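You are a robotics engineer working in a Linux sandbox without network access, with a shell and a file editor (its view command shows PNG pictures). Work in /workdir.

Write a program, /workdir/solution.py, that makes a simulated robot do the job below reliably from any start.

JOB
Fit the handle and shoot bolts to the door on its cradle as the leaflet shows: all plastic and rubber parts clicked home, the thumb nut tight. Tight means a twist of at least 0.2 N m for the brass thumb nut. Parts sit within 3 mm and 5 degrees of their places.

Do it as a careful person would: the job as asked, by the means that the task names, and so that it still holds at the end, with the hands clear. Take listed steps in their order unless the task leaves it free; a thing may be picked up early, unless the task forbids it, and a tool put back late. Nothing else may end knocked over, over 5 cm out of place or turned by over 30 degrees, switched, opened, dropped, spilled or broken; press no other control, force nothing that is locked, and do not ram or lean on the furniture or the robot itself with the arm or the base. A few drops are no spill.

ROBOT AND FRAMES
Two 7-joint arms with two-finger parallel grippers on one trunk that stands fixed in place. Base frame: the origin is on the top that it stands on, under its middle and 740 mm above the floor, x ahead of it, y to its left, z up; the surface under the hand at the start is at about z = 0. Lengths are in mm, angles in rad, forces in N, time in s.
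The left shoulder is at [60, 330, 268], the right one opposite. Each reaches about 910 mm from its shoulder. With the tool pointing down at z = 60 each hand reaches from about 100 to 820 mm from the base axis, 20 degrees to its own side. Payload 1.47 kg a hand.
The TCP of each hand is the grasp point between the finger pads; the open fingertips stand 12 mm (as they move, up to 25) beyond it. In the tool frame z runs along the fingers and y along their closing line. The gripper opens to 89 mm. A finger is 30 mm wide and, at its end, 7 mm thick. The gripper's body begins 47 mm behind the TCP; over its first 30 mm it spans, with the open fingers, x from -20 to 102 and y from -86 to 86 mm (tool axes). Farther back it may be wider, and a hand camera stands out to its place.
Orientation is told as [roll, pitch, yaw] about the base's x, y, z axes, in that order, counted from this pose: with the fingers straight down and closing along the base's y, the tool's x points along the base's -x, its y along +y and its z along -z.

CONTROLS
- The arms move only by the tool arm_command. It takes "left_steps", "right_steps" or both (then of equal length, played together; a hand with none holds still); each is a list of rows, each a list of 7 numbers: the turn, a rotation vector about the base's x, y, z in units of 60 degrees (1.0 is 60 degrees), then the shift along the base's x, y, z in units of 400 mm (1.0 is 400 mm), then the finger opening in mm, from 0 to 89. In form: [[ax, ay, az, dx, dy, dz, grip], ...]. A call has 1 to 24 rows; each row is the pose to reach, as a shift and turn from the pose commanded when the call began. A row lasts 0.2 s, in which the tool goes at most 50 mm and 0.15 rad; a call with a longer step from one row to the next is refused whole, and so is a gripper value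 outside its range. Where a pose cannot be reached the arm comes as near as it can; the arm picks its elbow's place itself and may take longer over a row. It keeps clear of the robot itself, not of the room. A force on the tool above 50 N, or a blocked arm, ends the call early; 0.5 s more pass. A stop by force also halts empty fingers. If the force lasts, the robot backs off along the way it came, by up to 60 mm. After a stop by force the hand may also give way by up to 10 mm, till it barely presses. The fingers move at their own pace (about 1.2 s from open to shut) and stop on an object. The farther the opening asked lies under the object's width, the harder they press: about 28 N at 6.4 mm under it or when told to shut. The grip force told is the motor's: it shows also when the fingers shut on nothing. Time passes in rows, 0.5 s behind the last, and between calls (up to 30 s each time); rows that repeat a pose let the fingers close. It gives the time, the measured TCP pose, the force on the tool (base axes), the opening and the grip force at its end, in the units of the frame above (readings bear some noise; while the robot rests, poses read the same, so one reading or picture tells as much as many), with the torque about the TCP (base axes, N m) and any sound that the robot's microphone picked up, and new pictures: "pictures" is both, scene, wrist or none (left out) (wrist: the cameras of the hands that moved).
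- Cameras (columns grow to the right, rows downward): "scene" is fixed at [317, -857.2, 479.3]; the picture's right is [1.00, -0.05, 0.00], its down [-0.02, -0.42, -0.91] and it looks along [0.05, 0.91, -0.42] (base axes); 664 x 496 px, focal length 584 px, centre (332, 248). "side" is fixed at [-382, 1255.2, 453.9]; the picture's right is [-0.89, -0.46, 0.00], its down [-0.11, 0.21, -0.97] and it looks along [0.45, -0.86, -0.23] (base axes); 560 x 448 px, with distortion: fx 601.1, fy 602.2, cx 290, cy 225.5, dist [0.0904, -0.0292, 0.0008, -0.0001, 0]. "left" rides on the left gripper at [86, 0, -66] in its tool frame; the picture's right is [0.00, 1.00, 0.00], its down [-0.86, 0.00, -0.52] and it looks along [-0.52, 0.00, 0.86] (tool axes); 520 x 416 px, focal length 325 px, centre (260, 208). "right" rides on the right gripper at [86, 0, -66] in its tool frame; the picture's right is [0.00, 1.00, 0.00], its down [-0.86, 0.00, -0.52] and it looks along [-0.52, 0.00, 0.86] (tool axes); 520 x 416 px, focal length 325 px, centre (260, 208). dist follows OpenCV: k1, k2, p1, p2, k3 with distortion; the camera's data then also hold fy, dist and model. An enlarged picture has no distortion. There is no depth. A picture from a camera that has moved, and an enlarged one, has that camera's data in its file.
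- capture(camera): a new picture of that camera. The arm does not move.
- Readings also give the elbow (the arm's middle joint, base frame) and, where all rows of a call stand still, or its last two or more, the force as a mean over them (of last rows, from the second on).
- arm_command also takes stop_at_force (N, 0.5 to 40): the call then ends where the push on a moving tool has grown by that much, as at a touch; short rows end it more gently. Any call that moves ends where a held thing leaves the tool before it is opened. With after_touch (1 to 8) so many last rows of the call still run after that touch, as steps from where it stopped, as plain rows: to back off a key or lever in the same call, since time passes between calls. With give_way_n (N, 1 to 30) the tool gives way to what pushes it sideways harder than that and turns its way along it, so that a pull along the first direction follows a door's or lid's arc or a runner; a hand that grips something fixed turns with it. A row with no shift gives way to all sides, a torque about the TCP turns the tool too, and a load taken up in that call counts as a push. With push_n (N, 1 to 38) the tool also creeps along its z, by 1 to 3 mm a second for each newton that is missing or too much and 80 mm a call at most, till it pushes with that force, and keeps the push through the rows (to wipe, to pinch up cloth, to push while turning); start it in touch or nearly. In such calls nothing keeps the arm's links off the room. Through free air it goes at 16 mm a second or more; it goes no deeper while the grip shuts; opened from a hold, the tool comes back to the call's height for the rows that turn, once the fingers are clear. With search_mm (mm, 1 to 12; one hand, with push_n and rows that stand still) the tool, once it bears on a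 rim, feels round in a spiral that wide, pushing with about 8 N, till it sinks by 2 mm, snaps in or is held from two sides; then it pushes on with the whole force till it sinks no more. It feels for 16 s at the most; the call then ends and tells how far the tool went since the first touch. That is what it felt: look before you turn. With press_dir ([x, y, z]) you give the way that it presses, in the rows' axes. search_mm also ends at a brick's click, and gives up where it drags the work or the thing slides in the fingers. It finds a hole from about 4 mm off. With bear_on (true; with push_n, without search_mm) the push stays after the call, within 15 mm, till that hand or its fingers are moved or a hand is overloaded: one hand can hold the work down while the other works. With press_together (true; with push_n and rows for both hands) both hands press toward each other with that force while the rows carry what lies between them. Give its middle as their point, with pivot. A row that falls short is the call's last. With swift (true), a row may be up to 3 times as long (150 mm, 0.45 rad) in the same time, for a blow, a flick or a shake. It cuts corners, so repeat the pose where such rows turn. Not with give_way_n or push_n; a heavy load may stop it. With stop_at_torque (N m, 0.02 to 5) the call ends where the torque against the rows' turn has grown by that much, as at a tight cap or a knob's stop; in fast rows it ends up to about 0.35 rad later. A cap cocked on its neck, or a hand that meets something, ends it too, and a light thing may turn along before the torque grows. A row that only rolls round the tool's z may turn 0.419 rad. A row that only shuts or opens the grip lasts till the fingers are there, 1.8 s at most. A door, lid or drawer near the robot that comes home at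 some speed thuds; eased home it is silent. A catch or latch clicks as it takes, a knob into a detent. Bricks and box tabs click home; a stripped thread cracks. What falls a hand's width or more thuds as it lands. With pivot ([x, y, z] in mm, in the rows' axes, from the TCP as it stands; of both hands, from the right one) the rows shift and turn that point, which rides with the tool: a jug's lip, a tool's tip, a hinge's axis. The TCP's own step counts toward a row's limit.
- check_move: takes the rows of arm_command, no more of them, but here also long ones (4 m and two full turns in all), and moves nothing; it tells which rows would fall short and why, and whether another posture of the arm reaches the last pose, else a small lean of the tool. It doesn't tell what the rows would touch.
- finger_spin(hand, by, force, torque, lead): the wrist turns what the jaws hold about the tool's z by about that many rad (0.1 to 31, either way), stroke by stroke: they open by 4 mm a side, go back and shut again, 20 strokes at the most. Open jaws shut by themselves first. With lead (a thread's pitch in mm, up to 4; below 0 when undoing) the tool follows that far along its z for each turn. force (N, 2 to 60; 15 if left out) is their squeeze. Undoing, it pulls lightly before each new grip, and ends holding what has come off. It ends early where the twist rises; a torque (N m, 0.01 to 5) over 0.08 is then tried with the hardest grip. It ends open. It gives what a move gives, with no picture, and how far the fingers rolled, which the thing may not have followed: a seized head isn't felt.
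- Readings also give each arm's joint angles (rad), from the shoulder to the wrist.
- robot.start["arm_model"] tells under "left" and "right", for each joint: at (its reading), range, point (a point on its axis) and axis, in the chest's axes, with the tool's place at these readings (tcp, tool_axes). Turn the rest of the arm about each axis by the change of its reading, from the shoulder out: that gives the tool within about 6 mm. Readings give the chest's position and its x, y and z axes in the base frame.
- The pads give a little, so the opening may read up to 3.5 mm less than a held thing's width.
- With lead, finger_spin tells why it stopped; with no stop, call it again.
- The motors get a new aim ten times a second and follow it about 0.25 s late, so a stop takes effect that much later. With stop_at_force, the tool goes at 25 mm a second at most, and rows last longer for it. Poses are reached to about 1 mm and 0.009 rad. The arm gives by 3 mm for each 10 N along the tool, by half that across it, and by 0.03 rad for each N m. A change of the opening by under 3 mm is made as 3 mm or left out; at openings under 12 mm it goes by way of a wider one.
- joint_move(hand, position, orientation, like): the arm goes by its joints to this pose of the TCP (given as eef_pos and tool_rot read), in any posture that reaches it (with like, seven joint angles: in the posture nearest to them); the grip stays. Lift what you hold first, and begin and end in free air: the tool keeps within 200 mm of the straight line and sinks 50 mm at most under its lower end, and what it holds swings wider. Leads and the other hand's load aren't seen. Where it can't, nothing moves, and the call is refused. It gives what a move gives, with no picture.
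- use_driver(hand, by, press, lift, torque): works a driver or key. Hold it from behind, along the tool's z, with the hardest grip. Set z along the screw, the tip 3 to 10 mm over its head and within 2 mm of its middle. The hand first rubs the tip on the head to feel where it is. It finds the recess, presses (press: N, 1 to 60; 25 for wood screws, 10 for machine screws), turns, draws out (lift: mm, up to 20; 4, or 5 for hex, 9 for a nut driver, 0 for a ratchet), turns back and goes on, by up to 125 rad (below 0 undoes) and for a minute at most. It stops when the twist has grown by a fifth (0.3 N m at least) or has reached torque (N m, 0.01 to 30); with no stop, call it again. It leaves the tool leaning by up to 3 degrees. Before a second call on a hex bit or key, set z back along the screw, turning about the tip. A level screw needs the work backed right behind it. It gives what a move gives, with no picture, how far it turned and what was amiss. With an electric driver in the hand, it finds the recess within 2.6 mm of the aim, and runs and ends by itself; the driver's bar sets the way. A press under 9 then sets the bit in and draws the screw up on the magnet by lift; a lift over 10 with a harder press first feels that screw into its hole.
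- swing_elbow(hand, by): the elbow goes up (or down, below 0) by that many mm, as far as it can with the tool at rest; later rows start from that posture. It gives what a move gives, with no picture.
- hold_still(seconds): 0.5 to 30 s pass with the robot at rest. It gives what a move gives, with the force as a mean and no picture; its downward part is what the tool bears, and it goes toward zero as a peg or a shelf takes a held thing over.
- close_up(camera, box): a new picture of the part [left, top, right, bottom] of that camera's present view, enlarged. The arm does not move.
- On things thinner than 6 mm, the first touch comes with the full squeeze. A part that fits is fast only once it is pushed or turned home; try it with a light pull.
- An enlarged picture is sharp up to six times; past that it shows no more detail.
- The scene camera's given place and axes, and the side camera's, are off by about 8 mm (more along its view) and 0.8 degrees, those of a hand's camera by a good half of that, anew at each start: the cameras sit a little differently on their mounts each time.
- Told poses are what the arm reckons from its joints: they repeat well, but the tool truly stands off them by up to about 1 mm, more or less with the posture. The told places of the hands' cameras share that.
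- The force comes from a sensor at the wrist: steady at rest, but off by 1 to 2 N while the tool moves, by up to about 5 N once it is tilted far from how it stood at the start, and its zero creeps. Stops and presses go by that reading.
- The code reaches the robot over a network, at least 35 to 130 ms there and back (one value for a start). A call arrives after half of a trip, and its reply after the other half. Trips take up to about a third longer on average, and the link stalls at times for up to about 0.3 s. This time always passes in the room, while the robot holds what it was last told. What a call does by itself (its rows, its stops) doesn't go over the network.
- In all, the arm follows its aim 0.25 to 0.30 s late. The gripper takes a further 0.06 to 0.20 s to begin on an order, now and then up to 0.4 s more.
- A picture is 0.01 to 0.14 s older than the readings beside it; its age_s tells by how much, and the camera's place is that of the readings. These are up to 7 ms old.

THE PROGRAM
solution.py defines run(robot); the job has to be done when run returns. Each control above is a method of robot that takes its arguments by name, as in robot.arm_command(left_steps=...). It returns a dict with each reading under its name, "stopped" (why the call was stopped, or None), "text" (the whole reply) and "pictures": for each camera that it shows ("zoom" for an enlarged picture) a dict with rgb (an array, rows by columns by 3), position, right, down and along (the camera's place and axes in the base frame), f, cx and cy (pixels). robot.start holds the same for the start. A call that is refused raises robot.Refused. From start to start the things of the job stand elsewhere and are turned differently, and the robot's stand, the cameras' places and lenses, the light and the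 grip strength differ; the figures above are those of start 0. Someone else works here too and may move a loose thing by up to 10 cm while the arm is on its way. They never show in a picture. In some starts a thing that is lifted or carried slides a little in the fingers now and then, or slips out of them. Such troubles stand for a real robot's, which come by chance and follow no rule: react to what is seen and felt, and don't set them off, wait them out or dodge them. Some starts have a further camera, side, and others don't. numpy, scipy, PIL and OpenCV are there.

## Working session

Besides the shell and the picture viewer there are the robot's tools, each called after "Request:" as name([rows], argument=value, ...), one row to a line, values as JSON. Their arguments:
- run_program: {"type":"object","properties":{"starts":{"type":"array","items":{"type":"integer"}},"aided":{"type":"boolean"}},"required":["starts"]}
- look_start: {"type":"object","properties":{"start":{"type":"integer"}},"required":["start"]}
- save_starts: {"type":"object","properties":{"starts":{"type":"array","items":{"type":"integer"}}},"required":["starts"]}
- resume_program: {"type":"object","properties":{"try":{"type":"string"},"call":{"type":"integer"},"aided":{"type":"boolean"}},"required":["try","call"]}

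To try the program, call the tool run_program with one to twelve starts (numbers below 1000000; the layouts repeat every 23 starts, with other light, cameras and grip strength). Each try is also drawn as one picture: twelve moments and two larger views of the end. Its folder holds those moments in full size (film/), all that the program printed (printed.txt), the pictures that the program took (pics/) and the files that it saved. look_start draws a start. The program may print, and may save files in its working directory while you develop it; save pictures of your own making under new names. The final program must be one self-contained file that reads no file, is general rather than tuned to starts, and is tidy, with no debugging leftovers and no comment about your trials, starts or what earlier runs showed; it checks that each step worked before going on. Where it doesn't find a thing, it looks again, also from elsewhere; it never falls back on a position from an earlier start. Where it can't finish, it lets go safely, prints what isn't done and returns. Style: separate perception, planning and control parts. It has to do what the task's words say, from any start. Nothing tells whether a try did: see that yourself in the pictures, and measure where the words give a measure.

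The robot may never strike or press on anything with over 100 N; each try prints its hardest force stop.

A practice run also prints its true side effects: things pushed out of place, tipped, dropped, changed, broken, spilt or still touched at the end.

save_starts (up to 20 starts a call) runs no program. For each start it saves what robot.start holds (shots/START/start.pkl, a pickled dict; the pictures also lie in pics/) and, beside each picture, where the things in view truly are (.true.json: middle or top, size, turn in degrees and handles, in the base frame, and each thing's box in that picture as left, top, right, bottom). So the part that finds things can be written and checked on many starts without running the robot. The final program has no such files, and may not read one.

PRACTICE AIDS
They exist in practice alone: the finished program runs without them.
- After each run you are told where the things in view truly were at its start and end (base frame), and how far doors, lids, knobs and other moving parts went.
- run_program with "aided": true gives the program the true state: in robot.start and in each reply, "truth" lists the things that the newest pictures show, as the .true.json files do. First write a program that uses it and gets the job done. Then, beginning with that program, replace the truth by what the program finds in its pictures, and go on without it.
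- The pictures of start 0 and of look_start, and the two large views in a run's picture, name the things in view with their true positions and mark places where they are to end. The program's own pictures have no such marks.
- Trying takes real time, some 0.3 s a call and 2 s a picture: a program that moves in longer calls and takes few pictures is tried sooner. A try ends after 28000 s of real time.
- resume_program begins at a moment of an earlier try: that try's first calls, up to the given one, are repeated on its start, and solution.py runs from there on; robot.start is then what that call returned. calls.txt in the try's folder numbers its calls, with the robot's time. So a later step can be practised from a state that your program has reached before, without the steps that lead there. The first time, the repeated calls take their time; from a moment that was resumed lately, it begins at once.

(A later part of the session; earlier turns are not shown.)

```bash
cd /workdir && cat src/70_job.py | head -480
```

```text
# ======================================================================================
# The job
# ======================================================================================

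class Stuck(Exception):
    """A step cannot be finished."""


SETBACKS = (Trouble, ArithmeticError, LookupError, ValueError, cv2.error)  # after these, a step is tried again


def attempts(count, what):
    yield from range(count)
    raise Stuck(f"{what} failed again and again")


class Worker:
    """Looks around the bench and moves parts on it."""

    def __init__(self, robot):
        self.rig, self.bench = Rig(robot), Bench()
        self.hands = self.rig.hands
        self.failed = []  # hands and tool poses that led to trouble
        self.board_moved = False
        self.load = None  # the hand, the part, its pose in the tool frame and its width

    def planner(self, *without):
        return Planner(self.bench, self.hands, without, self.failed)

    def others(self, part, *more):
        return self.bench.solids([part, *more]).near(part.middle, part.kind.radius + 150)

    # ---------------------------------------------------------------- getting about

    def go(self, hand, target, alone=True):
        """Takes a hand to a pose in free air, with the other one out of its way."""
        if alone:
            self.park(self.hands[1 - hand.side])
        if self.load and self.load[0] is hand:
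            _, part, held, _ = self.load
            way = self.planner(part).way(hand, target, apply(held, part.shape.points[::4]))
        else:
            way = self.planner().way(hand, target)
        if way is None:
            raise Trouble(f"there is no free way for the {hand.name} hand")
        hand.follow(*way)

    def park(self, hand):
        if not hand.parked:
            self.go(hand, self.planner().parking(hand), alone=False)
            hand.parked = True

    def face(self, point, reach, pitch, part=None, hands=None, **wishes):
        """Brings a camera to where it sees a point from so far off, and gives its hand."""
        for _ in range(3):
            choice = self.planner(part).viewpoint(hands or self.hands, np.array(point, float), reach, pitch, **wishes)
            if choice is None:
                break
            try:
                self.go(*choice)
                return choice[0]
            except Trouble:
                self.failed.append(choice)
        raise Trouble(f"no camera can be brought to see {np.round(point)}")

    # ---------------------------------------------------------------- looking

    def sweep(self, points, height, heading=0.0):
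        """Views straight down on some points, as far as they can be reached."""
        views = []
        for point in points:
            try:
                hand = self.face(point, height, 0.55, heading=heading)
                views.append(hand.overview())
            except Trouble as trouble:
                print(trouble)
        return views

    def calibrate(self, hand, door):
        """Finds how the hand's camera sits, from views of the door from several sides. Gives the door's pose."""
        for _ in range(3):
            middle, sightings, views = door[:3, 3] * (1, 1, 0), [], []
            towards = (hand.kinematics.shoulder - middle) * (1, 1, 0)
            point = middle + unit(towards) * np.clip(np.linalg.norm(towards) - 550, 0, 110)
            while len(sightings) < 4 and len(views) < 6:
                views.append(self.face(point, 330, 0.25, hands=[hand], unlike=views).look(point, 600))
                found = find_door(views[-1], middle, 130, 130)
                if found.score > 0.38 and found.seen > 150:
                    sightings.append((views[-1], found.pose))
            if len(sightings) >= 3:
                hand.correction, door, spread = mount_correction(sightings)
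                if spread < 1.6:
                    return door
        raise Trouble(f"the {hand.name} camera could not be calibrated")

    def locate(self, shape, views, centre, half_x, half_y, yaws):
        """The pose of a thing that stands flat in a region. Where some views leave doubt, more are added to them."""
        others = Solids(body for thing in self.bench.things for body in thing.solids.bodies)
        found = find_flat(shape, views, centre, half_x, half_y, yaws, others)
        for heading, aside in ((PI, 0), (PI / 2, 100), (-PI / 2, -100)):
            if found.score < 0.4:
                views += self.sweep([centre + aside * X], 440, heading)
                found = find_flat(shape, views, centre, half_x, half_y, yaws, others)
        if found.score < 0.25:
            raise Trouble("the cradle, the kit board or the bolt rest was not found")
        return found.pose

    def explore(self):
        for _ in attempts(3, "looking at the bench"):
            self.bench.clear()
            try:
                return self.map_bench()
            except SETBACKS as trouble:
                print(trouble)

    def map_bench(self):
        """Finds the door, calibrates the cameras on it, and maps the bench around it."""
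        bench = self.bench
        for hand in self.hands:
            self.park(hand)
        views = []
        for y, heading in ((-150, 0), (200, 0), (-500, 0), (0, PI), (-350, PI), (450, 0), (-750, 0)):
            views += self.sweep([(350, y, 0)], 520, heading)
            found = find_door(views[-1], (440, y, 0), 200, 400) if views else Fit(None, 0, 0)
            if found.score > 0.38 and found.seen > 200:
                break
        else:
            raise Trouble("the door was not found")
        door = found.pose
        for hand in self.hands[::-1]:
            hand.jaws(0)
            door = self.calibrate(hand, door)
            own = [y for y in door[1, 3] + np.array([50, -210, -470, 310]) if (y > 40) == (hand.side == 0)]
            views += self.sweep([(330, y, 0) for y in own if abs(y - views[0].eye[1]) > 60], 520)
        for view in views:
            view.pose = view.told @ min(self.hands, key=lambda hand: hand.name != view.camera).correction
        bench.door = bench.add(DOOR, door)
        bench.cradle = bench.add(CRADLE, self.locate(CRADLE, views, door[:3, 3] - 170 * X, 110, 150, SQUARE))
        bench.find_neighbours(views)
        x, y, _ = bench.cradle.pose[:3, 3]
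        bench.board = bench.add(BOARD, self.locate(BOARD, views, (x + 20, y - 320, 0), 100, 120, SQUARE))
        bench.add(RACK, self.locate(STOCKED_RACK, views, (330, y + 310, 0), 230, 120, np.arange(-12, 13) * 0.05))
        bench.scan(views, KINDS)

    def see_board(self):
        """Looks again where the kit board lies, if it may have been dragged."""
        board, moved, self.board_moved = self.bench.board, self.board_moved, False
        if moved:
            views = self.sweep([board.middle], 340)
            yaws = yaw_of(board.pose) + np.array([-0.06, 0, 0.06])
            found = find_flat(BOARD, views, board.middle, 24, 24, yaws, self.bench.solids([board]), cell=2.0)
            if found.score > 0.3:
                board.pose = found.pose

    def searches(self, kind):
        """Looks for a kind of part in ever more thorough ways, pausing after each."""
        x, y, _ = self.bench.cradle.pose[:3, 3]
        for height, heading, xs, ys, thorough in (
                (520, PI, [350], (40, -220, -480, 300), False),
                (280, 0, [x], (-110, 110), True),
                (360, PI / 2, [170, 480], (-450, -230, -10, 210, 400), True),
                (360, -PI / 2, [120, 340, 560], (-520, -310, -100, 110, 320), True)):
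            for point in itertools.product(xs, np.add(ys, y), [0]):
                self.bench.scan(self.sweep([point], height, heading), [kind], thorough)
                yield

    def inspect(self, part):
        """Looks at a part from close by and notes its pose; tells whether it is there."""
        kind, middle, others = part.kind, part.middle, self.others(part)
        reach, width, radius = 190 + kind.radius, 2 * kind.radius + 60, min(kind.radius, 25)
        headings = [wrap(yaw_of(part.pose) + PI / 2, PI) + a for a in (0, PI)] if kind is BOLT else [None, None]
        try:
            hand = self.face(middle, reach, 0.25, part, radius=radius, heading=headings[0])
        except Trouble:
            self.bench.dismiss(part)
            raise
        views = [hand.look(middle, width)]
        found = resting = pose_from_one(kind, part.pose, views[0], others)
        may_slant = kind in LONG_KINDS and lies_over(self.bench.cradle, part)
        doubtful = may_slant or part.failures or found.seen < 60
        if doubtful or found.score * outline_share(kind, found.pose, views[0], others) < 0.5:
            hints = [found.pose, part.pose] if found.score > 0.45 else [part.pose, found.pose]
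            self.face(middle, reach, 0.1, part, [hand], radius=radius, unlike=views, heading=headings[1])
            views.append(hand.look(middle, width))
            found = pose_from_two(kind, hints, views, others)
            share = np.mean([outline_share(kind, found.pose, view, others) for view in views])
            if found.score * max(share, 0.55) < (0.22 if kind is HANDLE else 0.3) or share < 0.22 or found.seen < 70:
                self.bench.dismiss(part)
                self.bench.scan([hand.overview()], [kind], thorough=kind in LONG_KINDS or part.score == 1)
                return False
            if not may_slant and resting.score > 0.5 and kind.misfit(found.pose, resting.pose) < 3.2:
                found = resting
        part.pose, part.views, part.score = found.pose, views, 1.0
        self.bench.drop_doubles(part)
        return True

    def find(self, kind, near):
        """A loose part of a kind, seen from close by. One that is near a point comes first.

        Looks at doubtful sightings take turns with views of other places.
        """
        searches = self.searches(kind)
        for look in range(100):
            part = min(self.bench.loose([kind]), default=None,
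                       key=lambda p: (np.linalg.norm(p.middle - near) > 30, p.failures // 2, not p.views))
            if part is None or (part.score < 0.35 and look % 2):
                if next(searches, "none left") == "none left" and part is None:
                    break
            elif part.views or self.inspect(part):
                return part
        raise Stuck(f"no {kind.name} was found")

    # ---------------------------------------------------------------- handling

    def check_load(self):
        hand, part, held, width = self.load
        part.pose = hand.pose @ held
        if not hand.holds(width):
            raise Trouble(f"the fingers don't hold the {part.kind.name} as they should")

    def pick(self, part, grip):
        """Takes a part and lifts it a little. Tells False if a light pull shows that it is fast."""
        hand, kind = grip.hand, part.kind
        self.go(hand, shifted(grip.tool, HEADROOM * Z))
        hand.jaws(grip.opening)
        view, part.views = hand.look(part.middle, 2 * kind.radius + 40), []
        found = fit(kind.shape, grip.part, [view], RESTING, (4, 2, 1, 0.5), self.others(part))
        if found.seen > 25 and (found.score < 0.35 or kind.misfit(found.pose, grip.part) > 4):
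            raise Trouble(f"the {kind.name} is not where it was seen")
        held = inverse(grip.tool) @ grip.part
        tool = found.pose @ inverse(held) if found.seen > 25 else grip.tool
        closing = tool[:3, 1]
        if abs(closing[2]) > 0.15:
            hand.move(shifted(tool, 15 * unit(Z - closing[2] * closing)), stride=5, stop_at_force=5)
        dip = grip.room + 2.5 if kind in THIN_KINDS and grip.room < 2 else 0  # thin parts are taken at the ground
        hand.move(shifted(tool, -dip * Z), stride=5, stop_at_force=3 if dip else 5)
        if distance(hand.pose, shifted(tool, -dip / 2 * Z)) > 2.5 + dip / 6:
            raise Trouble(f"the fingers met something on their way to the {kind.name}")
        hand.jaws(0)
        if not hand.holds(grip.width):
            hand.jaws(grip.opening)
            raise Trouble(f"the fingers did not shut on the {kind.name} as they should")
        offset = apply(inverse(hand.pose), tool[:3, 3]) * (1, 0, 1)
        self.load, self.rig.loss = (hand, part, shifted(held, offset), grip.width), {}
        if not self.lift(grip.opening):
            return False
        self.check_load()
        return True

    def lift(self, opening):
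        """Raises the load a little. Lets go, and tells False, if a light pull shows that it is fast on the door."""
        hand, part = self.load[:2]
        if self.bench.door.solids.clearance(part.middle[None])[0] < 40 and part.middle[2] > CRADLE_TOP:
            start = hand.pose
            for _ in range(3):
                hand.move(shifted(start, 9 * Z), stride=2, stop_at_force=4)
                if hand.pose[2, 3] > start[2, 3] + 4:
                    break
            else:
                self.let_go(opening)
                return False
        hand.rise(30)
        return True

    def let_go(self, opening):
        hand, part, held, _ = self.load
        part.pose, self.load = hand.pose @ held, None
        hand.jaws(opening)
        hand.rise(HEADROOM)

    def hover(self, grip, berths):
        """Carries the load over its berth and looks how it sits in the fingers.

        Where it has slid, another way to place it is planned. Gives the grip and the view.
        """
        hand, part, held, width = self.load
        planner = self.planner(part)
        for _ in range(4):
            below = planner.coarse.room_at([grip.part], part.shape.points[::4])[0, 0]
            self.go(hand, shifted(grip.tool, (max(-below, 0) + 24) * Z))
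            self.check_load()
            view = hand.look((part.middle + apply(grip.part, part.kind.middle)) / 2, 2 * part.kind.radius + 70)
            found = pose_in_hand(part.kind, part.pose, hand.pose, view)
            slid = part.kind.misfit(found.pose, part.pose) > part.kind.tolerance
            held = inverse(hand.pose) @ found.pose
            self.load = hand, part, held, width
            self.check_load()
            if not slid:
                return grip, view
            grip = (planner.placement(hand, part.kind, held, width, [grip.berth])
                    or planner.placement(hand, part.kind, held, width, berths)
                    or planner.placement_aside(hand, part, held, width))
            if grip is None:
                break
        raise Trouble(f"the {part.kind.name} has slid in the fingers")

    def seat_in_sight(self, part, seat, anchor, views):
        """A part's seat as some views show it. A shoot bolt's tip is aimed at its notch in the door's wall."""
        seen = seat_as_seen(seat, anchor, views, self.others(part, anchor) + part.solids)
        if part.kind is not BOLT:
            return seen
        door = self.bench.door
        notch = seat_as_seen(seat @ at(180), door, views, self.others(part, door) + part.solids)
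        return pose(align(seen[:3, 0], (notch - seen)[:3, 3]) @ seen[:3, :3], seen[:3, 3])

    def lower(self, hand, target, grip):
        """Lowers the load till it is home or nearly. Where it catches, the hand yields, then feels for the hole."""
        part, anchor = self.load[1], grip.berth.anchor

        def height():
            return hand.pose[2, 3] - target[2, 3]

        def sink(to):
            return hand.move(shifted(target, to * Z), stride=4.5, stop_at_force=3)

        top, bottom = height(), -min(grip.berth.release + 1, grip.room - 0.3)
        hand.move(shifted(target, (top - 11) * Z))
        stopped = sink(top - 20) or sink(bottom)
        if anchor is None or not stopped or height() < 0.6:
            return True
        self.board_moved |= anchor is self.bench.board
        steady = anchor is not self.bench.board and part.kind not in (WASHER, HANDLE)
        yielding, feeling = {"push_n": 6, "give_way_n": 1.5}, {"push_n": 8, "search_mm": 3}
        for push in [yielding] + [feeling if steady else yielding] * 2:
            hand.bear_down(4, **push)
            hand.change_push(-0.85 * max(hand.force[2], 0))
            self.check_load()
            if height() > 1.6:
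                hand.move(shifted(hand.pose, (bottom - height()) * Z), stride=4.5, stop_at_force=3)
            if height() < 1.6 or distance(hand.pose, shifted(target, height() * Z)) > 6:
                break
        return height() < 1.6

    def place(self, grip, berths=()):
        """Puts the load down at a berth, lets go and looks whether it is there."""
        hand, part = self.load[:2]
        for nearer in (0.0, 1.4, -1.4):
            grip, view = self.hover(grip, berths)
            berth, seat = grip.berth, grip.part
            if berth.anchor:
                seat = self.seat_in_sight(part, seat, berth.anchor, [view])
            held = self.load[2]
            if not part.kind.folds:
                seat = pose(align((grip.tool @ held)[:3, 2], seat[:3, 2]) @ (grip.tool @ held)[:3, :3], seat[:3, 3])
            target = shifted(seat @ inverse(held), nearer * unit(np.cross(grip.tool[:3, 1], Z)))
            if self.lower(hand, target, grip):
                break
            if not self.lift(grip.opening):
                return
        else:
            raise Trouble(f"the {part.kind.name} did not go into its place")
        self.let_go(grip.opening)
        lying = part.kind.settled(shifted(seat, (berth.perch - berth.release) * Z))
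        view = hand.look(apply(lying, part.kind.middle), 2 * part.kind.radius + 50)
        found = fit(part.shape, lying, [view], (0.02, 0.02, 0.1, 2, 2, 0.5), (2.5, 1.2, 0.6), self.others(part))
        part.pose, part.failures = lying, 0
        if found.score > 0.42 and part.kind.misfit(found.pose, lying) < 5:
            part.pose, part.views = found.pose, [view] * (found.score > 0.5 and part.kind in SMALL_KINDS)

    def carry(self, part, seats=()):
        """Takes a part one stage towards the first of some seats, or aside. Tells False if it proves to be fast."""
        self.see_board()
        planner = self.planner(part)
        _, first, second = planner.journey(part, seats)
        if first is None or part.failures % 4 == 3:
            part.failures += 1
            self.make_room(part, seats)
            return True
        grip = first
        try:
            if not self.pick(part, first):
                return False
            grip = second
            self.place(second, [*seats, *planner.stands(part.kind)])
        except SETBACKS:
            self.failed.append((grip.hand, grip.tool))
            part.failures += 1
            self.recover(grip.hand)
            raise
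        return True

    def recover(self, hand):
        """Frees a hand after trouble, setting down what it holds on a free spot."""
        if not self.load:
            return hand.rise(30)
        _, part, held, width = self.load
        part.pose, tips = hand.pose @ held, apply(hand.pose, [fingertip(hand.gap) * Z])
        if not hand.holds(width) and self.others(part).clearance(tips)[0] < 15:
            return self.let_go(max(width, hand.gap) + 5)  # the fingers may have shut on something else
        if not self.lift(width + 5):
            return
        for _ in range(3):
            part.pose = hand.pose @ held
            grip = hand.gap > 1.5 and self.planner(part).placement_aside(hand, part, held, hand.gap + 2)
            try:
                if grip:
                    self.go(hand, shifted(grip.tool, 40 * Z))
                break
            except Trouble:
                self.failed.append((hand, grip.tool))
        if hand.gap > 1.5:
            hand.move(shifted(hand.pose, -hand.pose[2, 3] * Z), stride=5, stop_at_force=3)
            self.let_go(min(hand.gap + 12, 89))
        else:
            part.pose, self.load = self.rig.loss.get(hand, hand.pose) @ held, None
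            part.pose = shifted(part.pose, (self.others(part).level_under(part.middle) + 8 - part.middle[2]) * Z)

    def shove(self, part):
        """Pushes or drags a part to where it lies more freely; tells whether there was a way to."""
        choice = self.planner(part).shove(part)
        if choice is None:
            return False
        hand, tool, shift, dragging = choice
        try:
            self.go(hand, shifted(tool, HEADROOM * Z))
            hand.jaws(0)
            start = tool
            flat = part.kind in THIN_KINDS and self.others(part).level_under(part.middle) > part.middle[2] - 4
            if dragging or flat:
                hand.move(shifted(tool, -4 * Z), stride=3, stop_at_force=2)
                start = hand.pose if distance(hand.pose, tool) < 5 else tool
            hand.reach(start, stride=5, stop_at_force=5)
            if dragging:
                hand.change_push(3 - max(hand.force[2], 0))
                start = hand.pose
                hand.move(shifted(start, shift), stride=3, stop_at_force=14)
            else:
                for _ in range(3):  # a part that sticks for a moment is pushed on
                    if not hand.move(shifted(start, shift + 3 * unit(shift)), stride=5, stop_at_force=6):
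                        break
            part.pose = shifted(part.pose, (hand.pose - start)[:3, 3] * (1, 1, 0))
            hand.move(shifted(hand.pose, 4 * Z if dragging else -3 * unit(shift)))
            end = hand.pose
            hand.rise(HEADROOM)
            if distance(hand.pose, end) < HEADROOM - 15:  # an arm that can't rise here goes back the way it came
                for T in (end, shifted(end, (start - end)[:3, 3] * (1, 1, 0)), shifted(tool, HEADROOM * Z)):
                    hand.move(T, stride=30)
        except Trouble:
            self.failed.append((hand, tool))
            hand.rise(HEADROOM)
            raise
        finally:
            part.views = []
        return True

    def clear_away(self, part):
        """Carries or pushes aside a part that is in the way; tells whether there was a way to."""
        if not (part.views or self.inspect(part)):
            return True
        if self.planner(part).journey(part)[1] is None:
            part.failures += 2
            return self.shove(part)
        self.carry(part)
        part.failures += 1
        return True

    def make_room(self, part, seats):
        """Helps a part that can't be taken: by moving aside a loose part near it or its goal, or by pushing it."""
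        if part.failures == 1:
            part.views = []
            return
        places = np.array([part.middle] + [apply(seat.pose, part.kind.middle) for seat in seats[:1]])
        spans = {other: np.linalg.norm(places - other.middle, axis=1).min() - other.kind.radius
                 for other in self.bench.loose() if other is not part and other.failures < 2}
        near = sorted((other for other in spans if spans[other] < 70), key=spans.get)[:3]
        in_way = (other for other in near if part.failures > 4
                  or other.kind not in THIN_KINDS and self.planner(part, other).journey(part, seats)[1])
        if not (any(map(self.clear_away, in_way)) or self.shove(part) or any(map(self.clear_away, near))):
            part.views = []
            if part.failures > 4:
                self.bench.dismiss(part)
            raise Trouble(f"no way was found to take the {part.kind.name}")


class Fitter(Worker):
    """Does the leaflet's steps."""

    CARE = 10.0

    def seat(self, x, y, z, release, anchor, perch=0.0, yaw=0.0):
```

```bash
cd /workdir && sed -n 480,820p src/70_job.py
```

```text
    def seat(self, x, y, z, release, anchor, perch=0.0, yaw=0.0):
        """A berth given in the frame of the door."""
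        return Berth(self.bench.door.pose @ at(x, y, z, yaw), release, self.CARE, anchor, perch)

    def seat_under(self, part, berth):
        """A berth's pose as the views of a part show it, if they show the part at home or perched there."""
        kind = part.kind
        if np.linalg.norm(part.middle - apply(berth.pose, kind.middle)) > 15:
            return None
        seat = self.seat_in_sight(part, berth.pose, berth.anchor, part.views)
        sight = part.middle - part.views[0].eye  # a single view doesn't tell how far off the part is
        for height in (0, berth.perch):
            rise = np.clip(apply(seat, kind.middle)[2] + height - part.middle[2], -2.5, 2.5) * (len(part.views) == 1)
            if kind.misfit(shifted(part.pose, rise * sight / sight[2]), shifted(seat, height * Z)) < kind.tolerance:
                return seat
        return None

    def fit_part(self, kind, seats, fasten):
        """Brings a part to the first of some seats and makes it fast there; gives the seat that it has filled."""
        self.rig.clicks, tries = 0, 0
        for _ in attempts(40, f"fitting a {kind.name}"):
            try:
                part, fast = self.find(kind, apply(seats[0].pose, kind.middle)), False
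                berth = min(seats, key=lambda berth: distance(berth.pose, part.pose))
                seat = self.seat_under(part, berth)
                if seat is None or berth is not seats[0] or tries >= 2:
                    self.rig.clicks, tries = 0, 0
                    fast = not self.carry(part, seats) and seat is not None
                    if not fast:
                        continue
                tries += 1
                if fasten is None or fasten(part, berth._replace(pose=seat)) or (fast and kind is not NUT):
                    part.loose, part.pose = False, part.pose if kind is CRANK else kind.twin(seat, part.pose)
                    return berth
                part.views = []
            except SETBACKS as trouble:
                print(trouble)

    def fit_parts(self, kind, seats, fasten=None):
        """Fills some seats in their order. Those that are still free can hold a part while it is gripped anew."""
        while seats:
            filled = self.fit_part(kind, seats, fasten)
            seats = [berth for berth in seats if berth is not filled]

    def bring_tips(self, part, point, gap, opening, leans):
        """Brings the fingertips over a point of a seated part. Gives the hand and the pose that touches it."""
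        choice = self.planner(part).touch(point, gap, opening - gap, leans)
        if choice is None:
            raise Trouble(f"the fingers can't get at the {part.kind.name}")
        hand, tool = choice
        try:
            self.go(hand, shifted(tool, HEADROOM * Z))
        except Trouble:
            self.failed.append(choice)
            raise
        hand.jaws(opening)
        return choice

    def press(self, part, berth):
        """Presses a part home with the fingertips; tells whether it clicked."""
        point = apply(berth.pose, part.shape.solids.corners[:, 2].max() * Z)
        gap = 15.0 if part.kind is BUSH else 0.0
        hand, tool = self.bring_tips(part, point, gap, gap, np.radians((0,) if gap else (0, 8, -8, 16, -16)))
        hand.move(shifted(tool, (berth.perch + 3.5) * Z), stride=5, stop_at_force=5)
        if distance(hand.pose, tool) < berth.perch + 6:
            for push in (13, 25, 37):
                hand.bear_down(6, push_n=push, give_way_n=2)
                if self.rig.clicks > 0:
                    break
            else:
                hand.change_push(43 - max(hand.force[2], 35))
            hand.change_push(-max(hand.force[2], 0))
        hand.rise(HEADROOM)
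        if self.rig.clicks < 1:
            self.failed.append((hand, tool))
        return self.rig.clicks > 0

    def tighten(self, nut, berth):
        """Runs the nut down the stud; tells whether it then resists a twist of over 0.2 N m."""
        lowest = berth.pose[2, 3] + 4
        hand, tool = self.bring_tips(nut, np.r_[nut.pose[:2, 3], max(nut.pose[2, 3] + 4, lowest)], 24.8, 38.0, [0.0])
        hand.reach(tool, stride=5, stop_at_force=5)
        twist = 0.0
        for _ in range(7):
            reply = self.rig.call("finger_spin", hand=hand.name, by=31, force=20, torque=0.27, lead=1)
            hand.opening = hand.gap
            hand.move(shifted(hand.pose, max(lowest + fingertip(24.8) - hand.pose[2, 3], 0) * Z))
            if reply["stopped"] and "twist" in reply["stopped"]:
                twist = self.try_twist(hand)
                if twist > 0.215:
                    break
        hand.rise(60)
        view = hand.look(apply(berth.pose, NUT.middle), 70)
        axis = pose(berth.pose[:3, :3], np.r_[berth.anchor.pose[:2, 3], berth.pose[2, 3]])
        seat = seat_as_seen(axis, berth.anchor, [view], self.others(nut, berth.anchor))
        found = fit(NUT.shape, seat, [view], (0.01, 0.01, 0.01, 0.3, 0.3, 4), (4, 2, 1, 0.5), self.others(nut))
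        nut.pose = found.pose
        print(f"the thumb nut resists {twist:.2f} N m, {found.pose[2, 3] - seat[2, 3]:.1f} mm above its seat")
        return twist > 0.215 and found.pose[2, 3] - seat[2, 3] < 3.5

    def try_twist(self, hand):
        """Turns the nut on with the hardest grip, and gives the largest twist that it resisted."""
        opening, twists = hand.opening, []
        hand.jaws(0)
        rest = hand.twist
        for _ in range(4):
            self.rig.play({hand: [hand.pose @ at(yaw=0.012 * k) for k in (1, 2, 2)]})
            twists.append(abs(hand.twist - rest))
            if twists[-1] > 0.25:
                break
        hand.jaws(opening)
        return max(twists)

    # ---------------------------------------------------------------- the door

    def clear_cradle(self):
        """Moves aside the loose parts that lie on the cradle or in the door."""
        bench = self.bench
        bench.scan(self.sweep([bench.cradle.pose[:3, 3]], 400), SMALL_KINDS)
        for _ in attempts(20, "clearing the cradle"):
            parts = [part for part in bench.loose() if lies_over(bench.cradle, part) or lies_over(bench.door, part)]
            if not parts:
                return
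            try:
                if parts[0].views or self.inspect(parts[0]):
                    self.carry(parts[0])
            except SETBACKS as trouble:
                print(trouble)

    def fetch_boxed_in(self, seat):
        """Moves aside the parts beside the cradle that could hardly be taken once the door lies at its seat."""
        bench = self.bench

        def boxed_in(part):
            if part not in bench.things or bench.cradle.solids.clearance(part.middle[None])[0] > 130:
                return False
            planner = Planner(bench, self.hands, [part, bench.door], foreseen=DOOR.solids.placed(seat))
            return planner.picks(part.kind, part.pose).costs.min(initial=np.inf) > 9

        for part in bench.loose(SMALL_KINDS):
            for _ in range(8):
                try:
                    if not boxed_in(part):
                        break
                    if part.views:
                        self.carry(part)
                    else:
                        self.inspect(part)
                except SETBACKS as trouble:
                    print(trouble)

    def nest_handle(self):
        """Puts the handle into its nest, or sees to it that it still lies there."""
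        self.clear_cradle()
        for handle in self.bench.fitted(HANDLE):
            handle.loose, handle.views = True, []
        # Aimed at the tab by the spindle: one that met the lever's end would tilt the handle in the fingers.
        seat = self.bench.cradle.pose @ at(SPINDLE_X, 1.0, CRADLE_FLOOR, -PI / 2)
        self.fit_parts(HANDLE, [Berth(seat, 2.5, self.CARE, self.bench.cradle)])

    def see_door(self, first_heading):
        """The door's pose, from above its last known place."""
        bench, door = self.bench, self.bench.door
        others, middle, views = bench.solids([door]), door.pose[:3, 3], []
        for heading in (0, PI, PI / 2, -PI / 2):
            views += self.sweep([middle], 420, first_heading + heading)
            poses = [door.pose, shifted(door.pose, -middle[2] * Z)]
            poses += [bench.cradle.pose @ at(z=CRADLE_TOP + height) for height in (0, 8)]
            poses += [find_door(view, middle * (1, 1, 0), 130, 130).pose for view in views[-1:]]
            found = best_fit(DOOR, poses, views[-1:], (0.05, 0.05, 0.05, 6, 6, 3), (6, 3, 1.5, 0.8), others)
            if found.score < 0.36 and len(views) > 1:
                found = find_fallen_door(views, middle, others)
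            if found.score > (0.36 if len(views) < 3 else 0.28) and found.seen > 200:
                return found.pose
        raise Stuck("the door is lost from sight")

    def set_jaws(self, opening):
        for hand in self.hands:
            hand.opening = opening
        self.rig.play({hand: [hand.pose] for hand in self.hands})

    def grip_door(self, grips):
        """Shuts both hands on the door's wall, and gives their poses in the door's frame."""
        door, targets = self.bench.door, {}
        for hand in self.hands:
            found = fit(DOOR, door.pose, [hand.look(apply(hand.pose, (0, 0, 70)), 300)],
                        (0.003, 0.003, 0.01, 3, 3, 0.5), (4, 2, 1, 0.5), self.bench.solids([door]))
            planned, seen = door.pose @ grips[hand], found.pose @ grips[hand]
            if found.score < 0.3 or distance(seen, planned) > 5:
                raise Trouble("the door is not where it was seen")
            targets[hand] = pose(planned[:3, :3], seen[:3, 3])
        if self.rig.move(targets, stride=5, stop_at_force=6):
            raise Trouble("the fingers met something on their way to the door")
        self.set_jaws(0)
        return {hand: inverse(door.pose) @ hand.pose for hand in self.hands}

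    def move_door(self, grips, target, **options):
        """Takes the held door to a pose, and notes how far it has come; tells why it was stopped."""
        if not all(0.7 < hand.gap < 5 for hand in self.hands):
            raise Trouble("the fingers don't hold the door as they should")
        stopped = self.rig.move({hand: target @ grip for hand, grip in grips.items()}, **options)
        lag = np.mean([(hand.pose - target @ grip)[:3, 3] for hand, grip in grips.items()], axis=0)
        self.bench.door.pose = shifted(target, lag)
        return stopped

    def lift_door(self, grips, goal):
        """Takes the held door up and over to another place, where it clears the spindle."""
        start = self.bench.door.pose
        first, last = (shifted(T, (112 - apply(T, DOOR.solids.corners)[:, 2].min()) * Z) for T in (start, goal))
        across = difference(last, first)
        shares = np.linspace(0, 1, int(np.linalg.norm(across[:3]) / 0.12) + 2)
        for waypoint in (shifted(start, 12 * Z), *(moved(first, share * across) for share in shares)):
            if self.move_door(grips, waypoint, stride=25):
                raise Trouble("the door slipped or met something on its way")

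    def set_door_down(self):
        """Lowers the hands that still hold the door till it rests on something."""
        for _ in range(2):
            ends = {hand: shifted(hand.pose, (28 - hand.pose[2, 3]) * Z) for hand in self.hands if 0.7 < hand.gap < 12}
            if not ends or "left the tool" not in (self.rig.move(ends, stride=5, stop_at_force=6) or ""):
                return

    def carry_door(self, goal, home):
        """Lifts the door with both hands and lowers it at a goal. Where it catches on the spindle, it goes home."""
        door = self.bench.door
        grips = self.planner(door).door_grips([door.pose, goal, home])
        if grips is None:
            raise Trouble("no way was found to hold the door")
        for hand in sorted(self.hands, key=lambda hand: hand.parked):
            self.go(hand, shifted(door.pose @ grips[hand], 60 * Z), alone=False)
        self.set_jaws(18)
        try:
            grips = self.grip_door(grips)
            self.lift_door(grips, goal)
            views = [hand.look(apply(hand.pose, (0, 0, 30)), 300) for hand in self.hands]
            above = door.pose
            found = fit(DOOR, above, views, (0.02, 0.02, 0.02, 3, 3, 3), (6, 3, 1.5, 0.8))
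            if found.score > 0.35 and door_misfit(found.pose, above) > 2.5:
                grips = {hand: inverse(found.pose) @ hand.pose for hand in self.hands}
                self.move_door(grips, shifted(goal, (above - goal)[2, 3] * Z), stride=10)
            for _ in range(2):
                self.move_door(grips, shifted(goal, -Z), stride=4.5, stop_at_force=8)
            if door.pose[2, 3] > CRADLE_TOP + 10:
                self.lift_door(grips, home)
                self.move_door(grips, shifted(home, 20 * Z), stride=25)
                raise Trouble("the door caught on the spindle")
        except SETBACKS:
            self.set_door_down()
            raise
        finally:
            self.set_jaws(18)
            self.rig.move({hand: shifted(hand.pose, 70 * Z) for hand in self.hands}, stride=30)

    def lay_door(self):
        """Lays the door on the cradle. One that has come down elsewhere first goes back, to show the handle."""
        door, seat = self.bench.door, self.bench.cradle.pose @ at(z=CRADLE_TOP)
        home = door.pose
        self.clear_cradle()
        self.fetch_boxed_in(seat)
        for attempt in attempts(12, "laying the door on the cradle"):
            door.pose = self.see_door(attempt // 3 * PI)
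            if door_is_seated(door.pose, seat):
                door.pose = seat
                return
            misfit, on_bench = door_misfit(door.pose, seat), apply(door.pose, DOOR.solids.corners)[:, 2].max() < 32
            if on_bench:
                home = door.pose
                if attempt:
                    self.nest_handle()
            try:
                self.carry_door(seat if on_bench or misfit < 16 else home, home)
            except SETBACKS as trouble:
                print(trouble)

    # ---------------------------------------------------------------- the steps

    def steps(self):
        """The leaflet's steps in their order, each with what does it."""
        bench = self.bench

        def last(kind):
            return bench.fitted(kind)[-1]

        def hub(kind):
            return apply(inverse(bench.door.pose), last(kind).pose[:3, 3])[:2]

        def pin(side):
            crank = CRANK.twin(last(CRANK).pose, bench.door.pose)
            return apply(inverse(bench.door.pose) @ crank, (20 * side, 0, 0))[:2]

        def bolts():
            for side in (-1, 1):
                x, y = pin(side)
                yaw = np.arctan2(-180 * side - y, SPINDLE_X + 20 * side - x)
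                self.fit_parts(BOLT, [self.seat(x, y, BOSS_TOP, 4, last(CRANK), yaw=yaw)])

        def lay(kind, z, release, anchor):
            self.fit_parts(kind, [self.seat(*hub(anchor), z, release, last(anchor))])

        def click(kind, places, z, anchor):
            self.fit_parts(kind, [self.seat(*place, z, 2.5, anchor, perch=1.7) for place in places], self.press)

        def nut():
            self.fit_parts(NUT, [self.seat(*hub(CRANK), 33, 6.5, last(CRANK), perch=6)], self.tighten)

        return [("look at the bench", self.explore),
                ("put the handle into its nest", self.nest_handle),
                ("lay the door on the cradle", self.lay_door),
                ("click the bush home", lambda: click(BUSH, [hub(HANDLE)], 6, last(HANDLE))),
                ("put the crank on the spindle", lambda: lay(CRANK, 14, 0.5, HANDLE)),
                ("put the shoot bolts on their pins", bolts),
                ("click the clips home", lambda: click(CLIP, [pin(-1), pin(1)], 22, last(CRANK))),
                ("click the bolt guides home", lambda: click(GUIDE, GUIDE_BOSSES, BOSS_TOP, bench.door)),
                ("put the washer on", lambda: lay(WASHER, 30, 3, CRANK)),
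                ("tighten the thumb nut", nut),
                ("click the buffers home", lambda: click(BUFFER, BUFFER_BOSSES, 12, bench.door))]

    def work(self):
        """Does the steps; gives those that are not done."""
        steps = self.steps()
        try:
            while steps:
                steps[0][1]()
                print("done:", steps.pop(0)[0])
        except (Stuck, *SETBACKS) as trouble:
            print(trouble)
        for hand in self.hands:
            try:
                if self.load and self.load[0] is hand:
                    self.recover(hand)
                self.park(hand)
            except SETBACKS as trouble:
                print(trouble)
        return [name for name, _ in steps]


def run(robot):
    undone = Fitter(robot).work()
    print("NOT DONE: " + "; ".join(undone) if undone else "All steps are done.")
```

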